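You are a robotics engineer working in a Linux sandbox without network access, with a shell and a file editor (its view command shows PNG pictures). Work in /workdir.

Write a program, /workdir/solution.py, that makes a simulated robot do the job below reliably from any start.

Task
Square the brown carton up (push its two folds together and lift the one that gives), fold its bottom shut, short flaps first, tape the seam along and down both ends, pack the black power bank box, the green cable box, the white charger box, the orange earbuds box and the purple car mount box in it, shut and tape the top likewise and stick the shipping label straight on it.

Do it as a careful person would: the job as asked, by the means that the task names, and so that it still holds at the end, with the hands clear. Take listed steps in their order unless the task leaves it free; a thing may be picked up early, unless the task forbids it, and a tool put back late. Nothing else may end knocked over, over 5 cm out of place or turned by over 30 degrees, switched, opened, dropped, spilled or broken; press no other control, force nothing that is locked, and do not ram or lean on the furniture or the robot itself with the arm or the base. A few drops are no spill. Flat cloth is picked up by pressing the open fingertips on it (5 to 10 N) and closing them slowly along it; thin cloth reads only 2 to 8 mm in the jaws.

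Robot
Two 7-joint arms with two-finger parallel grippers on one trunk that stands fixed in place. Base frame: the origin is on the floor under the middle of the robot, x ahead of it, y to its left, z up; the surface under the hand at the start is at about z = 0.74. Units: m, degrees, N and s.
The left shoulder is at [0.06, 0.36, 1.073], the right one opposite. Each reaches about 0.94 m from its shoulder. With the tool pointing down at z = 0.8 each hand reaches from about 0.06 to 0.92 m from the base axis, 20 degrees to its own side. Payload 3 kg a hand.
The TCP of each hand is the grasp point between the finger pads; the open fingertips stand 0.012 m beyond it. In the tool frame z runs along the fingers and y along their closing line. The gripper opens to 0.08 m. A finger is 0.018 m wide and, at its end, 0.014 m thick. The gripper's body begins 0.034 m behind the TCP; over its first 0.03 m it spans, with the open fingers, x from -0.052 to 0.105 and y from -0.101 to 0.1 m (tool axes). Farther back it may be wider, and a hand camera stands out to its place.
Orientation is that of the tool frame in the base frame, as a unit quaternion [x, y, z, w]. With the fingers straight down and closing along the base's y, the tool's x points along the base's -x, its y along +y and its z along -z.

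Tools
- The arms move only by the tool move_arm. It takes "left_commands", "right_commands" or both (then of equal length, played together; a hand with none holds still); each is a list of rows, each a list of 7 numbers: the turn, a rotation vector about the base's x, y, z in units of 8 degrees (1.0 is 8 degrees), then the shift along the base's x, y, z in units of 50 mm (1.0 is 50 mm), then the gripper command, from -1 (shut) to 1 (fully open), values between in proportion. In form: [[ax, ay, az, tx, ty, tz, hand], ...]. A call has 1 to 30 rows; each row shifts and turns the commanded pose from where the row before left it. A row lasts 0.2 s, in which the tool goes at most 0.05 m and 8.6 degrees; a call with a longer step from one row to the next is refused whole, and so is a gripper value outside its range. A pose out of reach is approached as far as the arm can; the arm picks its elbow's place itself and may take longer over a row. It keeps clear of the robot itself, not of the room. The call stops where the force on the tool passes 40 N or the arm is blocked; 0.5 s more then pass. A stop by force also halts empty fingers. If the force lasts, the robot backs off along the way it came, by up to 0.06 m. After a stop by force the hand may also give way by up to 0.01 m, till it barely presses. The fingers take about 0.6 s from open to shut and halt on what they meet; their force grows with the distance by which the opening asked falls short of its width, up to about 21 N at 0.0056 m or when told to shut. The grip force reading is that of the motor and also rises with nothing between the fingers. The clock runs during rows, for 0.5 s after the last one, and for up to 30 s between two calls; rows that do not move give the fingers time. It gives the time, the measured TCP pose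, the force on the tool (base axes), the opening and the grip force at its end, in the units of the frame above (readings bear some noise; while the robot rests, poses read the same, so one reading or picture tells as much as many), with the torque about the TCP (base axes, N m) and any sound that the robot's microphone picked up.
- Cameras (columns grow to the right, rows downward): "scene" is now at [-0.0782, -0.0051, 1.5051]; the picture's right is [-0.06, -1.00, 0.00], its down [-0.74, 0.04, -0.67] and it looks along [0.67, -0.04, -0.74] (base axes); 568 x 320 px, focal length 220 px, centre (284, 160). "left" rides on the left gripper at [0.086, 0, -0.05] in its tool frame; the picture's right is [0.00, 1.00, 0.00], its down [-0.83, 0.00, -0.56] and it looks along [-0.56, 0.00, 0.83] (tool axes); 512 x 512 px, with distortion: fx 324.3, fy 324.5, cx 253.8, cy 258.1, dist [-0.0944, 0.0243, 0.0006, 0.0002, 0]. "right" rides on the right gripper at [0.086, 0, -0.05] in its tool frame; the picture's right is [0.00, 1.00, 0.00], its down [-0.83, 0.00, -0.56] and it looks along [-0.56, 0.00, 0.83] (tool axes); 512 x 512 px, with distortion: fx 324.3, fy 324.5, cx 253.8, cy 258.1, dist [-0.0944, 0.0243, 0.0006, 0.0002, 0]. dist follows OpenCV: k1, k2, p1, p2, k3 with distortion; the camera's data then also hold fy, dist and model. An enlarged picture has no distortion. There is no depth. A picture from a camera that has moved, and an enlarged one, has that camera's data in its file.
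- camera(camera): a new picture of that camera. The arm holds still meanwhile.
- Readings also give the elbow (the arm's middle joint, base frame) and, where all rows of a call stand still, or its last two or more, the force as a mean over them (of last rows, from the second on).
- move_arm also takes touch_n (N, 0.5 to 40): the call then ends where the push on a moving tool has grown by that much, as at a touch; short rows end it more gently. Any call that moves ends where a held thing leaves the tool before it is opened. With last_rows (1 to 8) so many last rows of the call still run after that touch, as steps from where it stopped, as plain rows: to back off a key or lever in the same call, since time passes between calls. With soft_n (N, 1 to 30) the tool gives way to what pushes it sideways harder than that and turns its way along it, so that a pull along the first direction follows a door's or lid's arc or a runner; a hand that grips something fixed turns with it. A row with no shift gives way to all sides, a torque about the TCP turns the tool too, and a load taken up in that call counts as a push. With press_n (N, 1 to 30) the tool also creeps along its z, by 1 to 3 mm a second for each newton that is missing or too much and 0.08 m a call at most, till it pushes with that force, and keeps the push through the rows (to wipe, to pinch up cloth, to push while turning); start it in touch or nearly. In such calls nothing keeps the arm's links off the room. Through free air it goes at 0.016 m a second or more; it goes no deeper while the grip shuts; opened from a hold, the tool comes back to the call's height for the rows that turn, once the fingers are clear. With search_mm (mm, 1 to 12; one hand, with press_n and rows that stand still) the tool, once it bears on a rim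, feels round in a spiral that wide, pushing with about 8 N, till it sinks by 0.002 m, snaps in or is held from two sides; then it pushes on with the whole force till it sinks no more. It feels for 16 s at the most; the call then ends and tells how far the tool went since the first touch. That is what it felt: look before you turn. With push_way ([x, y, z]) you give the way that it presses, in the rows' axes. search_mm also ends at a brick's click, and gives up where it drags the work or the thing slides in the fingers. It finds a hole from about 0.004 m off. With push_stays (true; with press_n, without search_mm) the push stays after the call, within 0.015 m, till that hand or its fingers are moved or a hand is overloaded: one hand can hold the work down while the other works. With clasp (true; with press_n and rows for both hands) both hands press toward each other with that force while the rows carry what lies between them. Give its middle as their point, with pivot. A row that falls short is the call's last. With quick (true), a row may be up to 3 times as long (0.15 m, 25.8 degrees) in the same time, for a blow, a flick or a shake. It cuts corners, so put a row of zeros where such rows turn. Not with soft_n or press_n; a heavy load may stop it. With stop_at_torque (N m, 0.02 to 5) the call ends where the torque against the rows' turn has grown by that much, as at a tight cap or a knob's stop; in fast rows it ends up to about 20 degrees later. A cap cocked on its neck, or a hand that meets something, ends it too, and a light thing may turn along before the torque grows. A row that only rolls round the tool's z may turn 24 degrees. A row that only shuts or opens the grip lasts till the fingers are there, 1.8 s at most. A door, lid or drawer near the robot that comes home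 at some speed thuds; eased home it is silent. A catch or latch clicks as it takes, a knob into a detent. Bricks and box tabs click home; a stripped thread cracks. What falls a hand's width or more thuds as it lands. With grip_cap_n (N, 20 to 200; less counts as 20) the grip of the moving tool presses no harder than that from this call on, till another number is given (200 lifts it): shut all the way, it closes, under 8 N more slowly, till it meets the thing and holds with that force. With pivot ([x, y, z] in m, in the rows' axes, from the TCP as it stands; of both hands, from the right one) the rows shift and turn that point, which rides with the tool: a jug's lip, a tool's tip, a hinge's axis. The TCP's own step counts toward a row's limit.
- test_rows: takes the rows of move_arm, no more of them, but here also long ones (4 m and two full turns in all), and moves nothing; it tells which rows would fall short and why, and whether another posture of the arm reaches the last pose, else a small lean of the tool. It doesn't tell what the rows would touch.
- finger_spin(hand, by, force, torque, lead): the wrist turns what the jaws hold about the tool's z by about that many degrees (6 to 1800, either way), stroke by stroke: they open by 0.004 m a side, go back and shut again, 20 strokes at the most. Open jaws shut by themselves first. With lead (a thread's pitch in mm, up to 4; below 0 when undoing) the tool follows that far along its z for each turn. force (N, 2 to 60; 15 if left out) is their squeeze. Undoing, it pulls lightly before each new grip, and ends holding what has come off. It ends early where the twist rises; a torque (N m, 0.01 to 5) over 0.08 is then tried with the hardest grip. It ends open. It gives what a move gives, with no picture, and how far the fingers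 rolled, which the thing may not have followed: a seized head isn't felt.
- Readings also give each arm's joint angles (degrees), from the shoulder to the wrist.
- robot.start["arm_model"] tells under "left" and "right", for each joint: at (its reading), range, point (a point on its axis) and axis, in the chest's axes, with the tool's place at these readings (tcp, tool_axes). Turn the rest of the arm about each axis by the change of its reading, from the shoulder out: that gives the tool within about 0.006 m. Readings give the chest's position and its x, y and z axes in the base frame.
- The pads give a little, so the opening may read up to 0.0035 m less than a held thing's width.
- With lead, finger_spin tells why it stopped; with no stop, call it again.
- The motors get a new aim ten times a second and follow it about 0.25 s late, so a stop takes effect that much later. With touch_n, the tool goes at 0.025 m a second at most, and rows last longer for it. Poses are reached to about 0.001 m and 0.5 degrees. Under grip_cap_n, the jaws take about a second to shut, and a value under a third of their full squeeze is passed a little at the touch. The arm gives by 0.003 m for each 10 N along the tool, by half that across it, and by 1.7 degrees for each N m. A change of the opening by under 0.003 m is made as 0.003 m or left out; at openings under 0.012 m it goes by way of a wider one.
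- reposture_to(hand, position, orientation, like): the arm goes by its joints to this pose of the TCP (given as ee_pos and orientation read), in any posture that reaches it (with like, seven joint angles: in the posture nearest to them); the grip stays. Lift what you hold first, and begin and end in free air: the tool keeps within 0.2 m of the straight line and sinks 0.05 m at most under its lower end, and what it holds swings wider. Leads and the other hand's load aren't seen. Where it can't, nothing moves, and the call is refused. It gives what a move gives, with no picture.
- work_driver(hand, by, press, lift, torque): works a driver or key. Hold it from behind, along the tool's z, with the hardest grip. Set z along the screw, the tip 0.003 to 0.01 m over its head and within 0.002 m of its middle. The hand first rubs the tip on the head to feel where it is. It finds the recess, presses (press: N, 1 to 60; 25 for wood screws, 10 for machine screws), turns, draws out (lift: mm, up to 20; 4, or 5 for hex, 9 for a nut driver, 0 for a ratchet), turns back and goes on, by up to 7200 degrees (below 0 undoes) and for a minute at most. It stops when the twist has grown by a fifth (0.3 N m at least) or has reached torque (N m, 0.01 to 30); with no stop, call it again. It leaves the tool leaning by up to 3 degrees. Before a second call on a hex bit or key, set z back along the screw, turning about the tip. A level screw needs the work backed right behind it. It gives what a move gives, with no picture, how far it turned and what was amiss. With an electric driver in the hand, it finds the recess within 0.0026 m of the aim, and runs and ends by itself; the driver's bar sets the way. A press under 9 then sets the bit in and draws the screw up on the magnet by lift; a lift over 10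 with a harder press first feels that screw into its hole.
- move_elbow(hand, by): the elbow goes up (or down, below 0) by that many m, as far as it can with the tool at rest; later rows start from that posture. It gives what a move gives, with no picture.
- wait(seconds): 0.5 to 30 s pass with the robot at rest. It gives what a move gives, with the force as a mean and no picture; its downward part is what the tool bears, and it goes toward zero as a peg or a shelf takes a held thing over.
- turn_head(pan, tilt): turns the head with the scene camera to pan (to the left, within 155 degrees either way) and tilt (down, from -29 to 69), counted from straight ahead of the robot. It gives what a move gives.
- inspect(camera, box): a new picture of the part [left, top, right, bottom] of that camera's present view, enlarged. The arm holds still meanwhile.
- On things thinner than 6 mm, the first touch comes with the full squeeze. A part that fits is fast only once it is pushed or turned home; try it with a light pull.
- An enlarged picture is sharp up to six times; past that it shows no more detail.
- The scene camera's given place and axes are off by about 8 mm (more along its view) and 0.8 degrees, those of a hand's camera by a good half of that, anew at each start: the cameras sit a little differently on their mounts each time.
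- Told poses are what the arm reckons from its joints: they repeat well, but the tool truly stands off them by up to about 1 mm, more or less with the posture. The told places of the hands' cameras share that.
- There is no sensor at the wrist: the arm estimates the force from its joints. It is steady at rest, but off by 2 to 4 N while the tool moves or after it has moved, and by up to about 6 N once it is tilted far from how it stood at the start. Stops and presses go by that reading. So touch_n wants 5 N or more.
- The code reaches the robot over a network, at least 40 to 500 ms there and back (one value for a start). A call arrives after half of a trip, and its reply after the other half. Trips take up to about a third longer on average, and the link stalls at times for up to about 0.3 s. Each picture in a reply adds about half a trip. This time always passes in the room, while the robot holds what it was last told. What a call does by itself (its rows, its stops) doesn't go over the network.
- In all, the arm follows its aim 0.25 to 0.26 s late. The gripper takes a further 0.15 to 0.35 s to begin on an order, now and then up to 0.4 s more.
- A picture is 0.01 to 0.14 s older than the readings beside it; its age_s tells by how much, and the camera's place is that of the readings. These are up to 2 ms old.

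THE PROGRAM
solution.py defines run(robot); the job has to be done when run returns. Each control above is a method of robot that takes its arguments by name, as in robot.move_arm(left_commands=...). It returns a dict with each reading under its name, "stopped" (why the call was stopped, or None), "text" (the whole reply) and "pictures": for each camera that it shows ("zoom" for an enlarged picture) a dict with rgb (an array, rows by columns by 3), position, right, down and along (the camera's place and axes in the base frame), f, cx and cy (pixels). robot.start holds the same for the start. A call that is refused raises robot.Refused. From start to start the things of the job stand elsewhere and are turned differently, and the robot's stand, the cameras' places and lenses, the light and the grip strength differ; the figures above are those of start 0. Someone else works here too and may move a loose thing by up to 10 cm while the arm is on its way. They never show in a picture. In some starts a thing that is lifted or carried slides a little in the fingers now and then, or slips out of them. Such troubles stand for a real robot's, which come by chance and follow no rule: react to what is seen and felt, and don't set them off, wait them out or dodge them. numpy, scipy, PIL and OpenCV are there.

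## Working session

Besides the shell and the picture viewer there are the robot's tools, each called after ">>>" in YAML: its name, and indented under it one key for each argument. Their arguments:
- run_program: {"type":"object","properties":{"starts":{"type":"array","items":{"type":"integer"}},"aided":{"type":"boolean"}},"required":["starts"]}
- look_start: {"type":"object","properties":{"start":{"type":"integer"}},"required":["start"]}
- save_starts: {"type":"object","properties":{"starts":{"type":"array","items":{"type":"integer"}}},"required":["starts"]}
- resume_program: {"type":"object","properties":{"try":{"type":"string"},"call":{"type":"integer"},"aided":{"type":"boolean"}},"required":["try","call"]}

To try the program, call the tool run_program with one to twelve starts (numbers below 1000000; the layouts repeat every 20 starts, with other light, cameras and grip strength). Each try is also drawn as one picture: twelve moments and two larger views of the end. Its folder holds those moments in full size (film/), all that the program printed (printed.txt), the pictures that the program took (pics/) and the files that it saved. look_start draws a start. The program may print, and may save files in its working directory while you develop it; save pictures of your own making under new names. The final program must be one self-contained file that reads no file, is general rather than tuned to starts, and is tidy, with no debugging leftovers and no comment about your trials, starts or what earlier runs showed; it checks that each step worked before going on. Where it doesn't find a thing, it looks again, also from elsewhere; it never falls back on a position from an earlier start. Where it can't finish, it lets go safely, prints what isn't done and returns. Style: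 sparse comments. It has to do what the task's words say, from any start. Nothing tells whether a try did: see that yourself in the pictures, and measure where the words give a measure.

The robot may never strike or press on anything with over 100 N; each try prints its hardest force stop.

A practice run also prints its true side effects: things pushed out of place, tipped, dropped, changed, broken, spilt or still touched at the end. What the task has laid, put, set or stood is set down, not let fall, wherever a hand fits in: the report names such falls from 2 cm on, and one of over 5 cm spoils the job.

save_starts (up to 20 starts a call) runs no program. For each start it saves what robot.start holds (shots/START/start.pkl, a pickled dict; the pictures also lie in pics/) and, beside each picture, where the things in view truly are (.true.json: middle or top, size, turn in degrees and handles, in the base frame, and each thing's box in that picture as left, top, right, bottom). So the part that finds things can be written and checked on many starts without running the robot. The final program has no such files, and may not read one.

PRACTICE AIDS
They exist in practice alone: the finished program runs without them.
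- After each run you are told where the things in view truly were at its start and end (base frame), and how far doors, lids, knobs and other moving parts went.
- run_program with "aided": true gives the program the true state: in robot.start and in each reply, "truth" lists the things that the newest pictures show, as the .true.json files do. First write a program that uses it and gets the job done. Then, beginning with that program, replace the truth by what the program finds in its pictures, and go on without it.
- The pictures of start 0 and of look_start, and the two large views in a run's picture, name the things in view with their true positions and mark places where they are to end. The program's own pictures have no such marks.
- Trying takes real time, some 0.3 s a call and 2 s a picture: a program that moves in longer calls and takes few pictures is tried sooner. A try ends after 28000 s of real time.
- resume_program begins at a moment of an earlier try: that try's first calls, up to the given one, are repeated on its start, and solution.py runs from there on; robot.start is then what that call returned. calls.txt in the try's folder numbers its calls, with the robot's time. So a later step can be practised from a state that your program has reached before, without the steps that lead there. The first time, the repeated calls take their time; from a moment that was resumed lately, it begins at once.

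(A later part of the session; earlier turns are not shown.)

```bash
cd /workdir; cat dev/p1_core.py
```

```text
"""Squares up a flat carton, tapes its bottom, packs five boxes, tapes its top and labels it."""
from contextlib import suppress
from functools import lru_cache, partial
from itertools import combinations, product

import cv2
import numpy as np
from scipy.optimize import least_squares
from scipy.spatial.transform import Rotation

HANDS = ('left', 'right')
SIDES = (1, -1)
X, Y, Z = np.eye(3)
inv, norm = np.linalg.inv, np.linalg.norm


class Stuck(Exception):
    """A step did not work."""


def sind(degrees):
    return np.sin(np.radians(degrees))


def cosd(degrees):
    return np.cos(np.radians(degrees))


def unit(v):
    v = np.asarray(v, float)
    return v / norm(v, axis=-1, keepdims=True)


def turn(axis, degrees):
    return Rotation.from_rotvec(unit(axis) * np.radians(degrees)).as_matrix()


def rotvec(R):
    return Rotation.from_matrix(R).as_rotvec(degrees=True)


def pose(p=(0, 0, 0), R=np.eye(3)):
    T = np.eye(4)
    T[:3, :3], T[:3, 3] = R, p
    return T


def flat(x, y, z, yaw):
    return pose([x, y, z], turn(Z, yaw))


def yaw_of(T):
    return np.degrees(np.arctan2(T[1, 0], T[0, 0]))


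def aim(z, x):
    """Tool axes with the fingers along z and the camera's side toward x."""
    z = unit(z)
    x = unit(x - z * np.dot(x, z))
    return np.column_stack([x, np.cross(z, x), z])


def at(T, p):
    return np.asarray(p, float) @ T[:3, :3].T + T[:3, 3]


def shifted(T, d):
    return pose(T[:3, 3] + d, T[:3, :3])


def raised(T, z):
    return shifted(T, max(0, z - T[2, 3]) * Z)


def about(point, axis, degrees):
    R = turn(axis, degrees)
    return pose(point - R @ point, R)


def between(A, B, t):
    R = Rotation.from_rotvec(t * rotvec(B[:3, :3] @ A[:3, :3].T), degrees=True).as_matrix()
    return pose(A[:3, 3] + t * (B[:3, 3] - A[:3, 3]), R @ A[:3, :3])


def apart(A, B):
    """Distance and angle between two poses."""
    return norm(A[:3, 3] - B[:3, 3]), norm(rotvec(A[:3, :3] @ B[:3, :3].T))


def close(A, B, distance, angle):
    return np.less(apart(A, B), (distance, angle)).all()


DOWN = aim(-Z, -X)
TIP = pose(-0.012 * Z)  # the TCP as seen from the fingertips


class Arm:
    """Kinematics of one arm."""
    REST = np.array([0, 15, 15, 120, 20, 65, -45.])
    WEIGHT = np.array([1, 0.3, 1.5, 0.2, 0.35, 0.5, 0.1])

    def __init__(self, model, chest):
        self.zero, self.range = np.array(model['at']), np.array(model['range'])
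        self.points = at(chest, model['point'])
        self.axes = unit(model['axis']) @ chest[:3, :3].T
        self.tool = chest @ pose(model['tcp'], Rotation.from_matrix(np.array(model['tool_axes']).T).as_matrix())

    def chain(self, q):
        T, points, axes = np.eye(4), [], []
        for p, a, d in zip(self.points, self.axes, q - self.zero):
            points.append(at(T, p))
            axes.append(T[:3, :3] @ a)
            T = T @ about(p, a, d)
        return T @ self.tool, np.array(points), np.array(axes)

    def solve(self, goal, seed):
        q = np.array(seed, float)
        for _ in range(60):
            T, points, axes = self.chain(q)
            miss = np.r_[goal[:3, 3] - T[:3, 3], 0.2 * np.radians(rotvec(goal[:3, :3] @ T[:3, :3].T))]
            J = np.vstack([np.cross(axes, T[:3, 3] - points).T, 0.2 * axes.T])
            free = np.linalg.svd(J)[2][-1]
            step = J.T @ np.linalg.solve(J @ J.T + 2e-4 * np.eye(6), miss)
            step += 0.5 * free * (free @ (self.WEIGHT * np.radians(self.REST - q)))
            q = np.clip(q + np.degrees(step) * min(1, 0.4 / np.abs(step).max()), *(self.range + [3, -3]).T)
            if np.abs(step).max() < 2e-3:
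                break
        return q, norm(miss)

    def posture(self, goal):
        tries = [self.solve(goal, [0, 20, 20, 120, bend, 65, roll]) for bend in (10, 70) for roll in (-150, -45, 60)]
        return min(tries, key=lambda t: 1e7 * max(t[1] - 0.002, 0) + self.WEIGHT @ (t[0] - self.REST) ** 2)[0]

    def reaches(self, goal):
        return close(self.chain(self.posture(goal))[0], goal, 0.003, 1)


class Rig:
    """Leads both hands by poses instead of rows."""

    def __init__(self, robot):
        self.robot, self.now = robot, robot.start
        chest = pose(self.now['chest position'], np.array(self.now['chest axes']).T)
        self.arms = {h: Arm(self.now['arm_model'][h], chest) for h in HANDS}
        self.cmd, self.idle, self.heard = {}, {}, ''
        self.opening = {h: 0.08 for h in HANDS}
        self.settle(*HANDS)

    def call(self, name, **arguments):
        try:
            reply = getattr(self.robot, name)(**arguments)
        except self.robot.Refused as why:
            raise Stuck(f'{name} was refused ({why})')
        if 'left_ee_pos' in reply:
            self.now = reply
        return reply

    def tcp(self, h):
        return pose(self.now[h + '_ee_pos'], Rotation.from_quat(self.now[h + '_orientation']).as_matrix())

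    def joints(self, h):
        return np.array(self.now[h + '_joint angles'])

    def gap(self, h):
        return self.now[h + '_finger_gap']

    def holds(self, h, width):
        return self.opening[h] == 0 and abs(self.gap(h) - width) < 0.007

    def load(self, h):
        """The force on a hand, counted from its last rest in free air."""
        return np.array(self.now[h + '_contact_force']) - self.idle[h]

    def settle(self, *hands):
        for h in hands:
            self.cmd[h], self.idle[h] = self.tcp(h), np.array(self.now[h + '_contact_force'])

    def move(self, left=None, right=None, speed=0.22, spin=38, grip=None, rest=0, free=False, **options):
        """Plays a pose or a list of poses for each hand; free says that they end in free air."""
        ways = {h: w if isinstance(w, list) else [w] for h, w in zip(HANDS, (left, right)) if w is not None}
        self.opening.update(grip or {})
        for h in grip or {}:
            ways.setdefault(h, [self.cmd[h]])
        rows, last = {h: [] for h in ways}, {h: self.cmd[h] for h in ways}
        for i in range(max(map(len, ways.values()))):
            goal = {h: w[min(i, len(w) - 1)] for h, w in ways.items()}
            n = int(np.ceil(max(max(d / speed, a / spin, 0.01) for d, a in (apart(goal[h], last[h]) for h in ways)) / 0.2 - 1e-6))
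            for h in ways:
                step = np.r_[rotvec(goal[h][:3, :3] @ last[h][:3, :3].T) / 8, (goal[h] - last[h])[:3, 3] / 0.05]
                rows[h] += [(step / n).tolist()] * n
            last = goal
        rows = {h: [row + [self.opening[h] / 0.04 - 1] for row in rows[h] + [[0.0] * 6] * max(rest, free)] for h in ways}
        self.heard = ''
        for k in range(0, max(map(len, rows.values())), 30):
            reply = self.call('move_arm', **{h + '_commands': rows[h][k:k + 30] for h in ways}, **options)
            self.heard += f"{reply.get('heard') or ''} "
            trouble = reply['stopped'] or next((reply[key] for key in reply if 'out of reach' in key), None)
            if trouble:
                self.cmd.update({h: self.tcp(h) for h in ways})
                raise Stuck(trouble)
        self.cmd.update(last)
        if free:
            self.settle(*ways)

    def one(self, h, way, **options):
        self.move(**{h: way}, **options)

    def pairs(self, make, *way, **options):
        self.move(*[[make(s, *w) for w in way] for s in SIDES], **options)

    def grip(self, rest=0, **openings):
        self.move(grip=openings, rest=rest)

    def swing(self, h, goal, over):
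        """Poses up to a height, across while the wrist turns as its joints would, and down to the goal."""
        arm, a, b = self.arms[h], raised(self.cmd[h], over), raised(goal, over)
        q0, q1 = self.joints(h), arm.posture(goal)
        if apart(a, b)[1] < 30 and abs(q1 - q0)[6] < 60:
            return [a, between(a, b, 0.5), b, goal]
        across = [pose(between(a, b, t)[:3, 3], arm.chain(q0 + t * (q1 - q0))[0][:3, :3]) for t in np.arange(1, 6) / 6]
        return [a, *across, b, goal]

    def go(self, left=None, right=None, over=0, **options):
        self.move(*[None if T is None else self.swing(h, T, over) for h, T in zip(HANDS, (left, right))], free=True, **options)

    def repose(self, h, T, like):
        q = self.arms[h].solve(T, like)[0]
        self.call('reposture_to', hand=h, position=T[:3, 3].tolist(), like=q.tolist(),
                  orientation=Rotation.from_matrix(T[:3, :3]).as_quat().tolist())
        self.settle(h)

    def straighten(self, h, slack):
        """Brings an arm whose posture has drifted back to the plain one."""
        plain = self.arms[h].posture(self.cmd[h])
        if np.abs(self.joints(h) - plain).max() > slack:
            with suppress(Stuck):
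                self.repose(h, self.cmd[h], plain)

    def park(self, *hands):
        """Takes empty hands up and out to their sides."""
        homes = {h: pose([0.42, s * 0.38, 1.13], DOWN) for h, s in zip(HANDS, SIDES) if h in hands}
        try:
            self.go(**homes, over=1.06, speed=0.24)
        except Stuck:
            for h, T in homes.items():
                self.feel(h, raised(self.cmd[h], 1.08), 20)
                self.repose(h, T, self.arms[h].posture(T))
        for h in hands:
            self.straighten(h, 15)

    def withdraw(self, *hands):
        """Backs empty hands off whatever they touch and parks them."""
        for h in hands:
            self.feel(h, self.tcp(h) @ pose(-0.03 * Z), 20)
        self.park(*hands)

    def feel(self, h, T, force):
        """Goes slowly toward T and stops at a touch; gives how far it stayed short."""
        with suppress(Stuck):
            self.one(h, T, speed=0.06, touch_n=force)
        return apart(self.tcp(h), T)[0]

    def bear(self, h, T, way, force, most=0.009):
        """Goes to T and on along way till the hand presses with about that force."""
        self.one(h, T, speed=0.05, rest=2)
        gone = 0
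        while (lack := force + self.load(h) @ way) > 2:
            if gone >= most:
                raise Stuck(f'the {h} hand finds nothing to press on')
            gone += min(lack / 2800, 0.003)
            self.one(h, shifted(T, gone * way), speed=0.03, rest=2)
```

```bash
cd /workdir; sed -n 1,400p dev/p3_job.py
```

```text
from p2_vision import *

SKEW = -10  # the carton's turn while it is folded, packed and taped at its far end
PITCH = 27  # the lean of the hand that packs
# for each box: the hand's roll when it lets go, the height of what it is laid on, and how far under its top it is held
STOWAGE = dict(black=(22, 0.006, 0.003), green=(-18, 0.008, 0), white=(0, -0.003, 0.003), orange=(22, 0.028, 0.003), purple=(0, 0.03, 0.003))


def persist(step, recover, tries=3):
    for trial in range(tries):
        try:
            if trial:
                recover()
            return step()
        except Stuck as why:
            if trial == tries - 1:
                raise
            print(f'Trying again: {why}')


class Job(Eyes):
    def __init__(self, robot):
        super().__init__(robot)
        self.taken, self.mark = {}, np.zeros(6)

    def local(self, T, d):
        return shifted(T, self.K[:3, :3] @ d)

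    def squeeze(self, across):
        return (self.load('left') - self.load('right')) @ across / 2

    def station(self, z):
        """Where the carton is worked on: clear of the leaflet, and with its far end in reach."""
        return flat(min(self.edge + 0.12, 0.58) - 0.015 * (z < TABLE + 0.12), self.lane, z, SKEW)

    def step_back(self, *expected):
        self.withdraw(*HANDS)
        self.see_carton(*expected)

    def seize(self, h, thing, hold, opening, over):
        """Hovers over a thing, makes sure of its place and shuts the hand on it."""
        tried = pose()
        for trial in range(6):
            grasp, wrong = hold(thing.place), False
            self.go(**{h: shifted(grasp, 0.078 * Z)}, over=over, grip={h: opening})
            if close(hold(self.find(thing, h)), grasp, 0.03, 15) and close(self.cmd[h], grasp, 0.1, 15):
                grasp = hold(thing.place)
                self.one(h, shifted(grasp, 0.05 * Z), speed=0.1, rest=1)
                if self.feel(h, grasp, 9 + 2 * trial) > 0.007:
                    opening = max(opening - 0.01, thing.size[0] + 0.014)
                elif close(grasp, tried, 0.004, 3) or self.is_still_there(thing, h):
                    self.move(grip={h: 0}, rest=4, grip_cap_n=200)
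                    if self.holds(h, thing.size[0]):
                        return grasp
                    wrong = self.gap(h) > 0.01
                    self.grip(**{h: opening}, rest=2)
                self.one(h, shifted(grasp, 0.078 * Z), speed=0.1)
                tried = grasp
            if wrong:
                break
        raise Stuck(f'the hand does not get round the {thing.name}')

    def put_back(self, h):
        """Sets what a hand holds down where it was taken."""
        spot = self.taken.pop(h)
        self.feel(h, raised(self.cmd[h], 1.0), 20)
        self.go(**{h: shifted(spot, 0.04 * Z)}, over=1.0)
        self.feel(h, spot, 9)
        self.grip(**{h: self.gap(h) + 0.02}, rest=2)

    def let_go(self):
        for h in list(self.taken):
            with suppress(Stuck):
                self.put_back(h)
        for step in (self.return_gun, partial(self.park, 'right'), partial(self.withdraw, 'left')):
            with suppress(Stuck):
                step()

    # ---- squaring up

    def centre_blank(self):
        def press(s, C, z):
            return C @ pose([0, -0.075 + s * 0.12, z + 0.0235 - 0.0015 * s], aim(-Z, s * Y))

        goal = flat(self.edge + 0.13, self.bound - 0.148, TABLE, 0)
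        self.go(*[press(s, self.blank.place, 0.1) for s in SIDES], over=0.95, grip=dict(left=0.04, right=0.04))
        for trial in range(5):
            C = self.see(self.blank, *HANDS, half=0.22)
            if close(C, goal, 0.005 + 0.002 * trial, 2):
                return
            self.pairs(press, (C, 0.1), (C, 0.012), speed=0.15, free=True)
            self.pairs(press, (C, -0.003), speed=0.04, rest=2)
            self.pairs(press, *[(between(C, goal, t), -0.003) for t in (0.25, 0.5, 0.75, 1)], speed=0.06, rest=1)
            self.pairs(press, (goal, 0.1), free=True)
            self.blank.place = goal
        raise Stuck('the flat carton does not slide to a free place')

    def open_blank(self):
        self.centre_blank()
        C, tight = self.blank.place, -0.001

        def folds(s, opened, rolled, slid=0, out=0, up=0):
            """A finger's side on one of the two folds, while the tube opens and rolls over its right fold."""
            if s > 0:
                p = [0, 0.218 * cosd(rolled), 0.218 * sind(rolled) + 0.004]
                tilt, deep = max(0, opened - rolled - 37), 0.0095
            else:
                p = [0, -0.149 * cosd(opened - rolled), 0.149 * sind(opened - rolled) + 0.003]
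                tilt = np.interp(opened, [10, 30], [-6, 0]) + max(0, rolled - 35)
                deep = np.interp(opened, [14, 45], [0.0115, 0.006])
            p = np.add(p, [-0.01, -0.108 + 0.127 * slid + s * (out + tight * (opened < 65)), up])
            return C @ pose(p, turn(X, -s * tilt) @ aim(-Z, s * Y)) @ pose([0.009, 0, -deep])

        self.pairs(folds, (0, 0, 0, 0.01, 0.07), (0, 0, 0, 0.01, 0.012), speed=0.15, free=True)
        self.pairs(folds, (0, 0, 0, 0.01), (0, 0), speed=0.03, rest=2)
        while (lack := 8.5 - self.squeeze(C[:3, 1])) > 1.2 and tight > -0.006:
            tight -= min(lack / 2700, 0.002)
            self.pairs(folds, (0, 0), speed=0.03, rest=2)
        self.pairs(folds, (8, 8), (14, 11), (22, 13), speed=0.04, rest=2)
        for step in ((30, 15), (38, 17), (45, 19), (53, 22), (60, 24)):
            if self.squeeze(C[:3, 1]) < 4:
                raise Stuck('the fingers slid off the folds')
            self.pairs(folds, step, speed=0.02, rest=2)
        self.pairs(folds, (70, 27), (80, 30), (90, 34), (98, 38, 0.1), (106, 43, 0.2), (114, 48, 0.3), (122, 53, 0.4),
                   (130, 57, 0.5), (134, 60, 0.5), speed=0.065, rest=20)
        self.pairs(folds, (125, 63, 0.6), (115, 67, 0.7), (105, 71, 0.85), (96, 74, 1), (88, 76, 1), speed=0.07, rest=1)
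        self.move(shifted(self.cmd['left'], 0.05 * Y), shifted(self.cmd['right'], -0.03 * Y), speed=0.04)
        self.move(shifted(self.cmd['left'], [0, 0.04, 0.02]), shifted(self.cmd['right'], [0, -0.01, 0.14]), free=True)
        return self.see_tube(C @ pose([0, -0.061, END]))

    @staticmethod
    def clasp(s, frame, grasp, out):
        """A hand whose fingertips meet a long wall."""
        x, z, roll, pitch = grasp
        return frame @ pose([x, s * (SIDE + out), z], turn(Y, roll) @ turn(X, s * pitch) @ aim(-s * Y, Z)) @ TIP

    def tumble(self, begin, end, grasp, reach, lift):
        """Clasps the carton and turns it a quarter round its short axis, top away from the robot."""
        def way(t):
            T = between(begin, end, t)
            T[2, 3] = TABLE + reach[0] * cosd(90 * t) + reach[1] * sind(90 * t) + lift
            return T @ pose(R=turn(Y, 90 * t))

        self.pairs(self.clasp, (begin, grasp, 0.022), speed=0.1, free=True)
        self.pairs(self.clasp, (begin, grasp, 0.004), speed=0.05)
        for out in (-0.005, -0.007, -0.009):
            self.pairs(self.clasp, (begin, grasp, out), speed=0.02, rest=2)
            if self.squeeze(begin[:3, 1]) > 6:
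                break
        else:
            raise Stuck('the carton is not between the hands')
        final = end @ pose(R=turn(Y, 90))
        self.pairs(self.clasp, *[(way(t), grasp, out) for t in np.linspace(0, 1, 13)], speed=0.1, rest=1)
        self.pairs(self.clasp, (final, grasp, out), speed=0.03, rest=2)
        self.pairs(self.clasp, (final, grasp, 0.035), speed=0.04, free=True)

    def leave_folds(self):
        for h, s in zip(HANDS, SIDES):
            self.feel(h, shifted(self.tcp(h), s * 0.02 * Y), 20)
        self.withdraw(*HANDS)

    def square_up(self):
        tube, grasp = persist(self.open_blank, self.leave_folds), (-0.005, 0.045, -90, 0)
        near = [self.clasp(1, tube, grasp, 0.11), self.clasp(-1, tube, grasp, 0.03)]
        self.move(*[[shifted(T, 0.05 * Z), T] for T in near], grip=dict(left=0.06, right=0.06))
        end = self.station(TABLE + 0.127)
        self.tumble(tube, end, grasp, (END, 0.127), 0.015)
        self.K, self.flaps = end @ pose(0.05 * Z), [0, 0, 0, 0]
        self.see_carton()

    # ---- folding

    def fold_shorts(self):
        def hand(s, x, z):
            lean = about(np.array([-s * (x - 0.047), 0, z]), Y, -7 if s > 0 else 2)
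            return self.K @ lean @ pose([-s * x, 0, z], aim(-Z, s * Y)) @ TIP

        self.go(*[hand(s, 0.142, 0.103) for s in SIDES], over=self.K[2, 3] + 0.143, grip=dict(left=0, right=0))
        self.pairs(hand, (0.142, 0.06), (0.131, 0.06), speed=0.1)
        for gap in (0.03, 0.055, 0.08):
            self.grip(left=gap, right=gap)
        self.pairs(hand, (0.121, 0.044), (0.116, 0.029), (0.116, 0.009), (0.12, 0.001), (0.127, -0.004), (0.127, -0.018),
                   speed=0.06, rest=12)
        self.pairs(hand, (0.127, 0.1))
        self.move(*[self.local(self.cmd[h], [s * 0.06, s * 0.17, 0.02]) for h, s in zip(HANDS, SIDES)], free=True)
        self.see_carton(*self.flaps[:2], 64, 64)
        if min(self.flaps[2:]) < 45:
            raise Stuck('a short flap stays up')

    def fold_longs(self):
        """Ends with the left hand holding both long flaps down."""
        def tips(z):
            return self.K @ pose([0, 0.04, z], aim(-Z, Y)) @ TIP

        def right(a, lift=0, r=0.0725):
            off = np.interp(a, [35, 50, 60, 70, 80, 90], [0, 0.002, 0.0036, 0.006, 0.007, 0.003])
            tilt = np.interp(a, [0, 35, 50, 60, 70, 80, 90], [12, 34, 38, 42, 45, 48, 50])
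            p = [0.085, r * sind(a) - off * cosd(a) - HINGE, r * cosd(a) + off * sind(a) + lift]
            return self.K @ pose(p, aim([0, sind(tilt), -cosd(tilt)], -Y)) @ TIP

        def left(a, lift=0):
            r = np.interp(a, [50, 90], [0.0725, 0.077])
            return self.K @ pose([-0.07, HINGE - r * sind(a), r * cosd(a) + lift], DOWN) @ TIP

        rest = self.flaps[1] - 1
        self.go(self.local(tips(0.12), 0.13 * Y), self.local(right(rest, 0.05), -0.1 * Y), grip=dict(left=0.08, right=0))
        if rest < 30:
            # the short flaps have to be held level while the first long one passes over their edges
            self.move(tips(0.1), right(rest, 0.03), free=True)
            self.move([tips(0.04), tips(-0.007)], speed=0.08, rest=2)
            self.move(right=[right(a) for a in np.linspace(rest, 35, 9)], speed=0.04, rest=1)
            self.move([tips(0.01), self.local(tips(0.1), [-0.04, 0.003, 0]), self.local(tips(0.1), [-0.06, 0.12, 0.01])])
        else:
            self.move(right=right(rest, 0.03), free=True)
        self.move(right=[right(a) for a in np.linspace(max(rest, 40), 90, 11)] + [right(90, r=0.066)], speed=0.05, rest=1)
        self.go(self.local(left(self.flaps[0], 0.035), 0.1 * Y), grip=dict(left=0))
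        self.move(left(self.flaps[0], 0.035), free=True)
        self.see_carton(self.flaps[0], 90, 90, 90)
        rest = self.flaps[0]
        self.move([left(rest, 0.015)] + [left(a) for a in np.linspace(rest, 84, 13)] + [left(90, 0.002)], speed=0.045, rest=1)
        self.grip(left=0.02, rest=2)
        self.cmd['left'] = self.tcp('left')
        self.bear('left', left(90, 0.001), -Z, 10)
        self.move(right=[self.local(self.cmd['right'], d) for d in ([0, -0.02, 0.03], [0, -0.15, 0.09])], speed=0.15, free=True)
        self.see_carton(90, 90)
        if min(self.flaps[:2]) < 75:
            raise Stuck('a long flap stays up')

    def shut_longs(self):
        persist(self.fold_longs, partial(self.step_back, 55, 55))

    def shut_bottom(self):
        persist(self.fold_shorts, self.step_back)
        self.shut_longs()

    def shut_top(self):
        persist(self.fold_shorts, self.step_back)
        persist(self.unsplay, self.step_back)
        self.shut_longs()

    # ---- taping

    def rolling(self, x, z, lean, twist=0, frame=None, droop=None):
        """The TCP for a roller at x, z, a handle that leans toward +x, and a gun that has twisted so far in the jaws."""
        R = np.column_stack([-Z, X, -Y]) @ turn(Z, -lean)
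        G = (self.K if frame is None else frame) @ pose([x, 0, z], R) @ pose(-ROLLER)
        return G @ about(self.held, Z, -twist) @ self.in_hand(droop)

    def carry(self, goal):
        """Brings the gun to a pose, low over the table."""
        gun = pieces_of([solid for sag in (0, 20) for solid in gun_model(inv(self.in_hand(self.droop + sag)))])
        body = pieces_of([block(pose(), (-0.05, 0.03), (-0.103, 0.103), (-0.11, -0.034)), disc(pose(), 0, 0, 0.035, (-0.28, -0.2))])
        way = [shifted(T, Z * max(0, TABLE + 0.02 - at(T, gun)[..., 2].min(), TABLE + 0.095 - at(T, body)[..., 2].min()))
               for T in self.swing('right', goal, 0)[1:-1]]
        self.move(right=way, free=True, grip_cap_n=200)

    def on_gun(self, G, roll, droop):
        return G @ pose(self.held, turn(X, roll) @ self.in_hand(droop)[:3, :3])

    def room(self, T, *others):
        """How far the right hand at T stays from what stands round it."""
        hand = pieces_of(hand_model(T, 0.055) + [block(T, (-0.052, 0.11), (-0.02, 0.02), (-0.085, -0.044))])
        carton, feeder = slab(self.K, (2 * SIDE, 2 * END, 0.2)), slab(self.label.place @ pose(0.026 * X), (0.118, 0.12, 0.08))
        leaflet = block(pose([self.edge + 0.42, 0, TABLE], turn(Y, 15)), (0, 0.1), (-0.5, 0.5), (0, 0.28))
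        things = [carton, feeder, leaflet, *hand_model(self.tcp('left'), self.gap('left')), *others]
        return min(clearance(hand, things), hand[..., 2].min() - TABLE)

    def roomiest(self, poses, *others):
        """The first of these poses that the right hand reaches with room to spare, else the one with the most room."""
        ranked = sorted(poses, key=lambda T: -min(self.room(T, *others), 0.004))
        return next(filter(self.arms['right'].reaches, ranked[:15]), ranked[0])

    def hold_gun(self, G):
        """The grasp for taping; where the gun lies badly for that, any that gets round its handle."""
        usual, roll = self.on_gun(G, -10, -9), Gun.roll(G)
        if not roll and self.room(usual) > -0.005 and self.arms['right'].reaches(usual):
            return usual
        ways = product((-0.033, -0.068, -0.085, -0.1, -0.12)[bool(roll):], (0, 0.01), (0, 20, -25), (0, -12, 12), (0, 180))
        return self.roomiest([G @ pose([u, -0.0165, 0], turn(X, -roll)) @ pose(up * Z, turn(X, lean) @ turn(Y, -droop) @ turn(Z, side) @ DOWN)
                              for u, up, droop, lean, side in ways], *fallen_gun_model(G)[1:])

    def right_gun(self, G, grasp):
        """Carries a gun that lies badly to its place, tips it toward its proper side and lets it go."""
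        roll, home = Gun.roll(G), self.gun.home
        ways = product(np.arange(0.005, 0.17, 0.015), (0, 35, -35, 80, -80), (80, -80) if abs(roll) > 90 else (0.4 * roll,))
        spot = self.roomiest([home @ pose(up * Z, turn(Z, swerve) @ turn(X, tip)) @ inv(G) @ grasp for up, swerve, tip in ways])
        with suppress(Stuck):
            self.move(right=[raised(grasp, 0.98), pose([*spot[:2, 3], 0.98], grasp[:3, :3])], speed=0.1)
            self.go(right=raised(spot, 0.98))
        self.feel('right', shifted(self.cmd['right'], (spot - self.cmd['right'])[2, 3] * Z), 12)
        self.gun.place = home
        self.grip(right=0.07, rest=4)
        self.feel('right', self.cmd['right'] @ pose(-0.06 * Z), 20)
        self.park('right')

    def lift_gun(self):
        self.held, self.droop = np.array([-0.033, -0.0165, 0.001]), -9
        for _ in range(4):
            grasp, G = self.seize('right', self.gun, self.hold_gun, 0.055, 0.95), self.gun.place
            if close(grasp, self.on_gun(G, -10, -9), 0.001, 1):
                self.move(right=shifted(self.on_gun(G, 0, -9), 0.08 * Z), speed=0.06, rest=1)
                if not close(G, self.gun.home, 0.12, 40):
                    self.go(right=shifted(self.on_gun(self.gun.home, 0, -9), 0.1 * Z), over=1.0)
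                return
            self.right_gun(G, grasp)
            self.find(self.gun, 'right')
        raise Stuck('the tape gun cannot be picked up')

    def take_gun(self):
        self.park('right')
        self.lift_gun()
        spot = flat(np.clip(self.gun.home[0, 3], 0.52, 0.6), self.gun.home[1, 3] - 0.02, TABLE, -45)

        def stand(z, droop):
            return self.rolling(0, 0, -10, frame=spot @ pose(z * Z, turn(X, -22)), droop=droop)

        self.carry(stand(0.06, 0))
        self.see_held_gun()
        for _ in range(3):
            if self.droop < -4:
                break
            # the gun sags in the jaws: stand it on its roller and turn the hand back
            self.move(right=stand(0.032, self.droop), speed=0.1, free=True)
            self.bear('right', stand(0.018, self.droop), -Z, 8)
            pressed = self.cmd['right'] @ inv(stand(0, self.droop))
            self.move(right=pressed @ stand(0, -8), spin=25, rest=2, grip_cap_n=22)
            self.move(right=stand(0.06, -8), speed=0.06, free=True, grip_cap_n=200)
            self.droop = -9
            self.see_held_gun()
        self.carry(self.local(self.rolling(END + 0.026, -0.04, 45), -0.14 * Y))
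        self.see_held_gun()
        if self.held[0] < -0.053:
            raise Stuck('the tape gun has slid in the jaws')

    def return_gun(self):
        if not self.holds('right', 0.022):
            return self.withdraw('right')
        spot = raised(shifted(self.on_gun(self.gun.home, -5, 0), 0.005 * Z), TABLE + 0.039)
        if at(inv(self.K), self.cmd['right'][:3, 3])[1] > -0.1:
            self.feel('right', self.local(self.cmd['right'], 0.015 * turn(Y, self.mark[2]) @ Z), 25)
            self.move(right=raised(self.cmd['right'], self.K[2, 3] + 0.22), grip_cap_n=200)
            self.move(right=self.local(self.cmd['right'], [0.1 * (self.mark[0] < 0), -0.15, 0.03]))
        self.carry(shifted(spot, 0.08 * Z))
        self.move(right=shifted(spot, 0.04 * Z), speed=0.1, rest=1)
        self.feel('right', spot, 15)
        self.gun.place = self.gun.home
        self.grip(right=0.05, rest=3)
        self.move(right=shifted(spot, 0.1 * Z), speed=0.1, free=True)

    def stow_gun(self):
        """Sees to it that the gun lies where it was, also after it has slipped from the hand."""
        for _ in range(4):
            with suppress(Stuck):
                self.return_gun()
                if close(self.find(self.gun, 'right'), self.gun.home, 0.02, 12):
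                    return self.park('right')
                self.lift_gun()
        print('The tape gun is not back in its place.')
        self.park('right')

    def track(self, *marks, speed=0.035):
        """Leads the roller through marks: x and z on the carton, its normal there, lean, twist and clearance."""
        way = []
        for mark in marks:
            a, b = self.mark, np.r_[mark, [0] * (6 - len(mark))]
            n = int(max(abs(b - a)[2] / 15, abs(b - a)[3] / 5)) + 1
            for x, z, normal, lean, twist, clear in np.linspace(a, b, n + 1)[1:]:
                way.append(self.rolling(x + (0.01 + clear) * sind(normal), z + (0.01 + clear) * cosd(normal), lean, twist))
            self.mark = b
        self.move(right=way, speed=speed, spin=26, rest=2)
        return self.heard

    def twist(self):
        return max(0, self.gap('right') - self.slack) / 0.00031

    def land(self, *mark):
        """Sets the roller firmly on the flaps; the gun may sit deeper in the jaws than it looks."""
        self.track(mark)
        for _ in range(3):
            if self.load('right')[2] < 5:
                self.held[0] += 0.0015
                self.track(mark)

    def hear_tape(self, heard, part):
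        """Tape rips off the roll, except where some lies already."""
        if 'rip' not in heard and part not in self.laid:
            raise Stuck(f'no tape comes off on the {part}')
        self.laid.add(part)

    def tape_far_end(self):
        self.mark = np.array([END, -0.058, 90, 45, 0, 0.016])
        start = self.rolling(END + 0.026, -0.058, 45)
        self.move(right=[raised(start, self.cmd['right'][2, 3]), start], speed=0.12, free=True, grip_cap_n=22)
        self.slack = self.gap('right')
        for twist in np.arange(2, 9):
            self.track((END, -0.058, 90, 45, twist))
            if self.twist() > 1:
                break
        for _ in range(3):
            twist += 1.5
```

```bash
cd /workdir; sed -n 400,760p dev/p3_job.py
```

```text
            twist += 1.5
            if self.track((END, -0.04, 90, 45, twist)).strip().endswith('rip'):
                break
            self.track((END, -0.058, 90, 45, twist + 1))
        self.hear_tape(self.heard + self.track((END, TOP, 90, 40, twist + 2.5)), 'far wall')
        self.track((END, TOP, 90, 35, twist + 2.5, 0.002), (END, TOP, 30, 25, 2, 0.012), (END - 0.007, TOP, 0, 25, 0, 0.014))
        self.settle('right')
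        self.see_held_gun(0.001)
        twist = self.twist()
        self.track((END - 0.007, TOP, 0, 25, twist, 0.012))
        self.land(END - 0.007, TOP, 0, 25, twist, -0.002)
        heard = self.track((END - 0.025, TOP, 0, 25, -2, -0.001)) + self.track((0.03, TOP, 0, 22, -3.5))
        self.track((0.03, TOP, 0, 22, -3.5, 0.004), (0.036, TOP, 0, 20, 0, 0.012))
        self.hear_tape(heard, 'flaps')

    def press_seam(self, x=-0.07):
        hold = self.K @ pose([x, 0, 0], DOWN) @ TIP
        self.go(shifted(hold, 0.014 * Z))
        self.move(grip=dict(left=0.06), rest=2, free=True)
        self.bear('left', hold, -Z, 12)

    def slide(self, goal, *hands):
        """Drags the carton by the left hand's press on it."""
        way = [between(self.K, goal, t) @ inv(self.K) for t in (0.33, 0.67, 1)]
        self.move(**{h: [T @ self.cmd[h] for T in way] for h in hands}, speed=0.06, rest=2)
        self.K = goal

    def side_press(self, z):
        return self.K @ pose([0, 0.06, z + 0.005], aim([0, -sind(25), -cosd(25)], Y)) @ TIP

    def make_room(self):
        """Slides the half-taped carton away from the trunk and moves the left hand off the seam."""
        self.press_seam()
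        self.slide(flat(min(0.62, self.edge + 0.275), min(0.07, self.bound - 0.12), self.K[2, 3], 0), *HANDS)
        self.move([shifted(self.cmd['left'], 0.04 * Z), self.local(self.cmd['left'], [0, 0.13, 0.04])])
        self.go(self.local(self.side_press(0.04), [-0.03, 0.07, 0]), grip=dict(left=0.07))
        self.see_carton()
        self.move(self.side_press(0.015), speed=0.12, free=True)
        self.bear('left', self.side_press(0), -Z, 14)
        self.settle('right')
        self.see_held_gun()

    def tape_near_end(self):
        self.track((0.05, TOP, 0, 22, 0, 0.012))
        self.land(0.05, TOP, 0, 22, -2.5)
        self.track((-0.095, TOP, 0, 25, -4))
        self.track((-END, TOP, 0, 22, -4.3), (-END, TOP, -45, 8, -5.3), (-END, TOP, -90, -8, -6.3))
        heard = self.track((-END, -0.005, -90, -22, -7), (-END, -0.012, -90, -38, -7.7))
        heard += self.track((-END, -0.022, -90, -60, -8.7), (-END, -0.032, -90, -66, -9.7))
        if 'rip' not in heard:
            # the tape has lost the wall at the corner: roll it on again
            self.track((-END, -0.032, -90, -76, -11), (-END, -0.012, -90, -76, -11.5))
            self.track((-END, -0.032, -90, -72, -12))
        self.track((-END, -0.06, -90, -62, -12))
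        for lean in (-52, -47, -43, -39, -35):
            if 'snap' in self.track((-END, -0.06, -90, lean, -12)):
                break
        self.move(right=[self.rolling(-0.15, -0.055, -40, -6), self.rolling(-0.15, 0.04, -35, -6)], speed=0.1, free=True, grip_cap_n=200)
        self.mark[2] = 0

    def begin_seam(self):
        if not close(self.K, self.station(self.K[2, 3]), 0.03, 8):
            self.slide(self.station(self.K[2, 3]), 'left')
            self.see_carton()
        self.take_gun()
        self.tape_far_end()

    def start_over(self):
        self.return_gun()
        self.park('right')
        self.see_carton()
        if self.load('left')[2] < 4 or abs(at(inv(self.K), self.tcp('left')[:3, 3])[1]) > 0.012:
            self.step_back(55, 55)
            self.shut_longs()

    def fetch_back(self):
        """Drags the shut carton to the station by its far half, since a pull at the near end would tip it."""
        for _ in range(3):
            if not close(self.K, self.station(self.K[2, 3]), 0.012, 4):
                self.press_seam(0.05)
                self.slide(self.station(self.K[2, 3]), 'left')
                self.move(shifted(self.cmd['left'], 0.04 * Z))
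                self.see_carton()
        self.press_seam()

    def seal(self):
        """Tapes the seam that the left hand holds shut; does it over if the tape does not show all along."""
        self.laid = set()
        for trial in range(3):
            persist(self.begin_seam, self.start_over, 7)
            try:
                self.make_room()
                self.tape_near_end()
            except Stuck as why:
                print(f'Taping was cut short: {why}')
            self.stow_gun()
            self.withdraw('left')
            shut, spots = self.see_tape()
            if all(spots[:-1] if trial and shut else spots):
                return
            if trial < 2:
                (self.fetch_back if shut else self.shut_longs)()
        raise Stuck('the tape does not lie all along the seam')

    # ---- packing

    def flip(self):
        def stand_on_end():
            begin, grasp = self.K @ pose(-0.05 * Z), (-0.06, 0.008, -20, 0)
            self.go(*[self.clasp(s, begin, grasp, 0.05) for s in SIDES], over=1.0, grip=dict(left=0.06, right=0.06))
            self.tumble(begin, middle, grasp, (0.127, END), 0.012)

        if not close(self.gun.place, self.gun.home, 0.12, 181):
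            raise Stuck('the tape gun lies in the way')
        middle, end = flat(self.edge + 0.2, self.lane, TABLE + END, 0), self.station(TABLE + 0.0525)
        persist(stand_on_end, self.step_back)
        self.pairs(self.clasp, *[(middle, (-0.06 * t, 0.06 - 0.01 * t, 70 - 160 * t, 8 * t), 0.035) for t in np.linspace(0, 1, 5)])
        self.tumble(middle, end, (-0.06, 0.05, -90, 8), (END, 0.0525), 0.012)
        self.move(*[self.local(self.cmd[h], [0, s * 0.03, 0.15]) for h, s in zip(HANDS, SIDES)], free=True)
        self.K, self.flaps = end @ pose(0.0505 * Z), [0, 0, 0, 0]
        self.see_carton()
        persist(self.splay, partial(self.step_back, -20, -20))

    def splay(self):
        def hand(s, a, lift=0):
            r, tilt = 0.062, np.interp(a, [-18, 0, 40], [17, 10, 0])
            p = [0, s * (0.068 + r * sind(a) - 0.002 * cosd(a)), r * cosd(a) + 0.002 * sind(a) + lift]
            return self.K @ pose(p, turn(X, -s * tilt) @ aim(-Z, s * Y)) @ TIP

        self.go(*[hand(s, -18, 0.045) for s in SIDES], over=0.98, grip=dict(left=0.06, right=0.06))
        self.pairs(hand, (-18,), speed=0.1)
        self.pairs(hand, *[(a,) for a in range(-10, 71, 10)], speed=0.05, rest=5)
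        self.pairs(hand, (35, 0.01), (30, 0.07), speed=0.1)
        self.park(*HANDS)
        self.see_carton(-34, -34)
        if max(self.flaps[:2]) > -22:
            raise Stuck('a long flap stays in the way')

    def in_carton(self, roll, z):
        return self.K @ pose([0.064 * sind(roll), 0.018, z - 0.095], turn(Y, -roll) @ turn(X, PITCH) @ aim(-Z, Y))

    def bring_home(self, box, size):
        """Takes a box wherever the fingers fit in and sets it down where it stood at first."""
        B, z = box.place, self.mat.z + size[2]
        others = [slab(other.place, other.size) for other in self.boxes[self.boxes.index(box) + 1:]] + [slab(self.K, (0.24, 0.24, 0.1))]
        ways = [(B @ flat(0, 0, -0.002, yaw) @ pose(along * size[1 - k] * X, DOWN), size[k] + 0.012) for along in (0, 0.3, -0.3)
                for k, yaw in ((0, 0), (0, 180), (1, 90), (1, -90)) if size[k] < 0.066 and sind(yaw_of(B) + yaw + 135) >= 0]
        grasp, opening = max(ways, key=lambda way: min(clearance(pieces_of(hand_model(*way)), others), 0.005))
        self.go(shifted(grasp, 0.04 * Z), over=0.985, grip=dict(left=opening))
        if self.feel('left', grasp, 9) < 0.01:
            self.grip(left=0, rest=4)
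            ends = [flat(*box.home[:2, 3], z, yaw_of(box.home) + yaw) for yaw in (0, 180)]
            box.place = min(ends, key=lambda T: apart(T @ inv(B) @ grasp, pose(R=turn(Z, -45) @ DOWN))[1])
            spot = box.place @ inv(B) @ grasp
            self.go(shifted(spot, 0.03 * Z), over=0.985)
            self.feel('left', spot, 9)
            self.grip(left=opening, rest=2)

    def sort_out(self, box):
        """Frees a box that lies hemmed in, and pushes one over that has landed on a narrow side."""
        scan = self.scan('left', box.place[:3, 3])
        B, score, stance = max(((*stance.within(*scan), stance) for stance in [box, *box.tipped()]), key=lambda f: f[1])
        if not close(box.take(B, score), flat(*box.home[:2, 3], B[2, 3], yaw_of(B)), 0.015, 1):
            self.bring_home(box, stance.size)
        if stance is not box:
            B = box.place
            top, way = pose(B[:3, 3], aim(-Z, Y)) @ TIP, B[:3, 1] * np.sign(B[:3, 1] @ (B - self.mat.place)[:3, 3])
            self.move(raised(self.cmd['left'], 0.9))
            self.go(shifted(top, 0.03 * Z - 0.04 * way), grip=dict(left=0))
            self.move([shifted(top, k * way - 0.007 * Z) for k in (-0.04, 0.01)], speed=0.04)
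            box.place = shifted(B, way * stance.size[2] * 0.8 - Z * (stance.size[2] - box.size[2]))
        self.move(raised(self.cmd['left'], 0.985), free=True)

    def fetch(self, box):
        far = 1 if box.place[0, 3] > 0.6 else -1

        def hold(B):
            B = B @ flat(0, 0, -STOWAGE[box.colour][2], 180 * (B[0, 0] < 0))
            ways = [B @ pose(R=turn(Y, -s * PITCH) @ aim(-Z, s * X)) for s in (far, -far)]
            return next(filter(self.arms['left'].reaches, ways), ways[0])

        def take():
            self.go(raised(hold(box.place), 0.985), over=0.985, grip=dict(left=0.08))
            return self.seize('left', box, hold, 0.08, 0)

        self.taken['left'] = grasp = persist(take, partial(self.sort_out, box))
        self.move(shifted(grasp, 0.03 * Z), speed=0.08)
        self.go(self.local(self.in_carton(0, 0.25), 0.2 * Y), over=0.985)
        self.straighten('left', 25)

    def stow(self, box):
        (width, _, height), (roll, level, deep), known = box.size, STOWAGE[box.colour], (self.K, self.flaps)
        self.move(self.in_carton(0, 0.23), free=True)
        with suppress(Stuck):
            self.see_carton(hands=['left'])
        if close(known[0], self.K, 0.007, 3):
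            self.K, self.flaps = known  # the box in the hand makes this look the rougher one
        if not self.holds('left', width):
            raise Stuck(f'the {box.name} has left the hand')
        z = level + (height - deep) * cosd(roll) + width / 2 * abs(sind(roll))
        self.move([self.in_carton(0, 0.23), self.in_carton(0, z + 0.045)], speed=0.12)
        self.move([self.in_carton(roll * k, z + 0.045 - 0.025 * k) for k in (0.33, 0.67, 1)], speed=0.05, spin=25, rest=1)
        if self.feel('left', self.in_carton(roll, z), 7) > 0.016:
            raise Stuck(f'something is in the way of the {box.name}')
        self.grip(left=0.08 if roll else width + 0.012, rest=1)
        self.taken.clear()
        if roll:
            self.move([self.in_carton(roll * k, level + height + 0.033) for k in (1, 0.5, 0)], speed=0.06, spin=25)
            self.push_aside(box)
        else:
            self.move(self.in_carton(0, 0.23), speed=0.15, free=True)

    def push_aside(self, box):
        """The hand's body keeps it from the end walls, so opening jaws push a box there."""
        roll, level, _ = STOWAGE[box.colour]
        back, low = -np.sign(roll) * 10, level + 0.03 if level > 0.02 else 0.027
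        self.grip(left=0)
        self.move([self.in_carton(back, level + box.size[2] + 0.025), self.in_carton(back, low), self.in_carton(0, low)], speed=0.05)
        for gap in (0.022, 0.044, 0.066):
            self.grip(left=gap)
        self.move(self.in_carton(0, 0.23), grip=dict(left=0.05), speed=0.15, free=True)

    def regrip(self, box):
        """Takes up a box that has slipped into the middle of the carton; one that lies off the middle is pushed on."""
        (width, _, height), (roll, level, _) = box.size, STOWAGE[box.colour]
        top = height + (0.031 if level > 0.02 else -0.003)
        self.move(self.in_carton(0, top + 0.04), grip=dict(left=0.08 if roll else width + 0.016), speed=0.12, free=True)
        if self.feel('left', self.in_carton(0, top), 7) < 0.007:
            self.grip(left=0, rest=4)
            if not self.holds('left', width):
                self.grip(left=self.gap('left') + 0.008, rest=2)
        self.move(self.in_carton(0, top + 0.04), speed=0.06)
        if roll and not self.holds('left', width):
            self.push_aside(box)

    def pack(self, box):
        for _ in range(6):
            try:
                if not self.holds('left', box.size[0]):
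                    self.fetch(box)
                self.stow(box)
                if self.sees_inside(box):
                    return
            except Stuck as why:
                print(f'Packing was cut short: {why}')
                if self.after_mishap(box):
                    return
        raise Stuck(f'the {box.name} is not in the carton')

    def after_mishap(self, box):
        """Gets ready for another go at a box; tells if it has got into the carton all the same."""
        self.feel('left', raised(self.cmd['left'], 0.985), 30)
        if self.holds('left', box.size[0]):
            self.go(self.local(self.in_carton(0, 0.25), 0.2 * Y))
            self.see_carton()
            return False
        self.taken.clear()
        self.go(self.in_carton(0, 0.23), over=0.985, grip=dict(left=0.05))
        if not self.sees_inside(box):
            return False
        with suppress(Stuck):
            self.regrip(box)
        self.move(raised(self.cmd['left'], self.in_carton(0, 0.23)[2, 3]), speed=0.15, free=True)
        return not self.holds('left', box.size[0])

    def unsplay(self):
        def hand(s, y, z, tilt=10):
            return self.K @ pose([0, s * y, z], turn(X, -s * tilt) @ aim(-Z, s * Y)) @ TIP

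        def under(s, t, out=0, up=0):
            """The fingers' sides on a flap's edge, a share t of the way up."""
            a = np.interp(t, [0, 1], [8 - self.flaps[s < 0], 25])
            return hand(s, HINGE + 0.0755 * sind(a) + out, 0.0755 * cosd(a) + up, max(10, a - 28)) @ pose([0.009, 0, 0.014])

        self.flaps[:2] = -95, -95  # fetching a box from under a flap may have bent it far out
        self.see_carton(-25, -25)
        self.go(*[under(s, 0, 0.02, 0.06) for s in SIDES], over=0.98, grip=dict(left=0.06, right=0.06))
        self.pairs(under, (0, 0.02), (0,), speed=0.1)
        self.pairs(under, (0.33,), (0.67,), (1,), speed=0.05)
        self.pairs(hand, (0.088, 0.05), (0.079, 0.05), speed=0.04, rest=5)
        self.pairs(hand, (0.12, 0.05), (0.13, 0.12), speed=0.1, free=True)
        self.see_carton(-7, -7)
        if min(self.flaps[:2]) < -22:
            raise Stuck('a long flap stays splayed')

    # ---- labelling

    @staticmethod
    def pinch(frame, y, z, pitch):
        return frame @ pose([-0.05, y, z], aim([0, cosd(pitch), -sind(pitch)], -X))

    def take_label(self):
        self.move(right=pose([0.45, -0.5, 1.1], DOWN), grip=dict(right=0.04))
        L = self.see(self.label, 'right', half=0.12)
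        self.repose('right', self.pinch(L, -0.08, 0.12, 35), [-40, 20, 0, 120, 35, 90, -70])
        self.move(right=self.pinch(L, -0.08, 0.001, 35), free=True)
        L = self.see(self.label, 'right', half=0.12)
        self.move(right=[self.pinch(L, -0.08, 0.001, 35), self.pinch(L, -0.031, 0.001, 35), self.pinch(L, -0.031, 0.011, 31)],
                  speed=0.04, rest=1)
        self.move(grip=dict(right=0), rest=3, grip_cap_n=22)
        self.taken['right'] = self.cmd['right']
        self.move(right=self.pinch(L, -0.031, 0.06, 25), speed=0.04)
        self.move(right=self.pinch(L, -0.031, 0.14, 6), speed=0.1, rest=1)

    def stick_label(self):
        S = self.K @ pose([0, -0.036, TOP])

        def thumb(x, z):
            return S @ pose([x, 0, z], DOWN) @ TIP

        def offer():
            self.take_label()
            self.move(right=[self.pinch(S, -0.06, 0.11, 6), self.pinch(S, -0.031, 0.05, 6)], free=True)
            self.go(thumb(0.04, 0.11), over=0.98, grip=dict(left=0.04))
            return S @ inv(self.see_held_label(S))

        F = persist(offer, self.let_go)
        self.move(right=[self.pinch(F, -0.031, 0.05, 6), self.pinch(F, -0.031, 0.025, 6)], speed=0.03, rest=1)
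        self.move(thumb(0.04, 0.012), speed=0.1)
        self.bear('left', thumb(0.04, 0), -Z, 8)
        down = at(inv(S), self.cmd['left'][:3, 3])[2] - 0.012
        self.taken.clear()
        self.move(right=self.pinch(F, -0.031, 0.031, 6), grip=dict(right=0.012), speed=0.01, rest=2)
        self.move(right=self.pinch(F, -0.065, 0.031, 6), speed=0.03, rest=1)
        self.move(right=self.pinch(F, -0.17, 0.1, 10))
        for gap, spots in ((0.04, (0.046, 0.023, 0, -0.023, -0.046)), (0.012, (-0.046, -0.015, 0.015, 0.046))):
            self.move(shifted(self.cmd['left'], 0.012 * Z), speed=0.06)
            self.grip(left=gap)
            for x in spots:
                self.move([thumb(x, 0.01), thumb(x, down)], speed=0.05, rest=2)
                self.move(thumb(x, 0.01), speed=0.06)
        self.move(thumb(0.03, 0.16), grip=dict(left=0.08), free=True)
        self.see_stuck_label(S)
        self.park(*HANDS)

    def steps(self):
        return [('finding the things', self.survey), ('squaring the carton up', self.square_up),
                ('folding its bottom shut', self.shut_bottom), ('taping its bottom', self.seal), ('turning it upright', self.flip),
                *[(f'packing the {box.name}', partial(self.pack, box)) for box in self.boxes],
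                ('folding its top shut', self.shut_top), ('taping its top', self.seal), ('sticking the label on', self.stick_label)]


def run(robot):
    job = Job(robot)
    steps = job.steps()
    while steps:
        try:
            steps[0][1]()
        except (Stuck, ValueError, cv2.error) as why:
            job.let_go()
            print(f'Stopped: {why}. Not done: {", ".join(what for what, _ in steps)}.')
            return
        steps.pop(0)
    print('The carton is packed, taped and labelled.')
```

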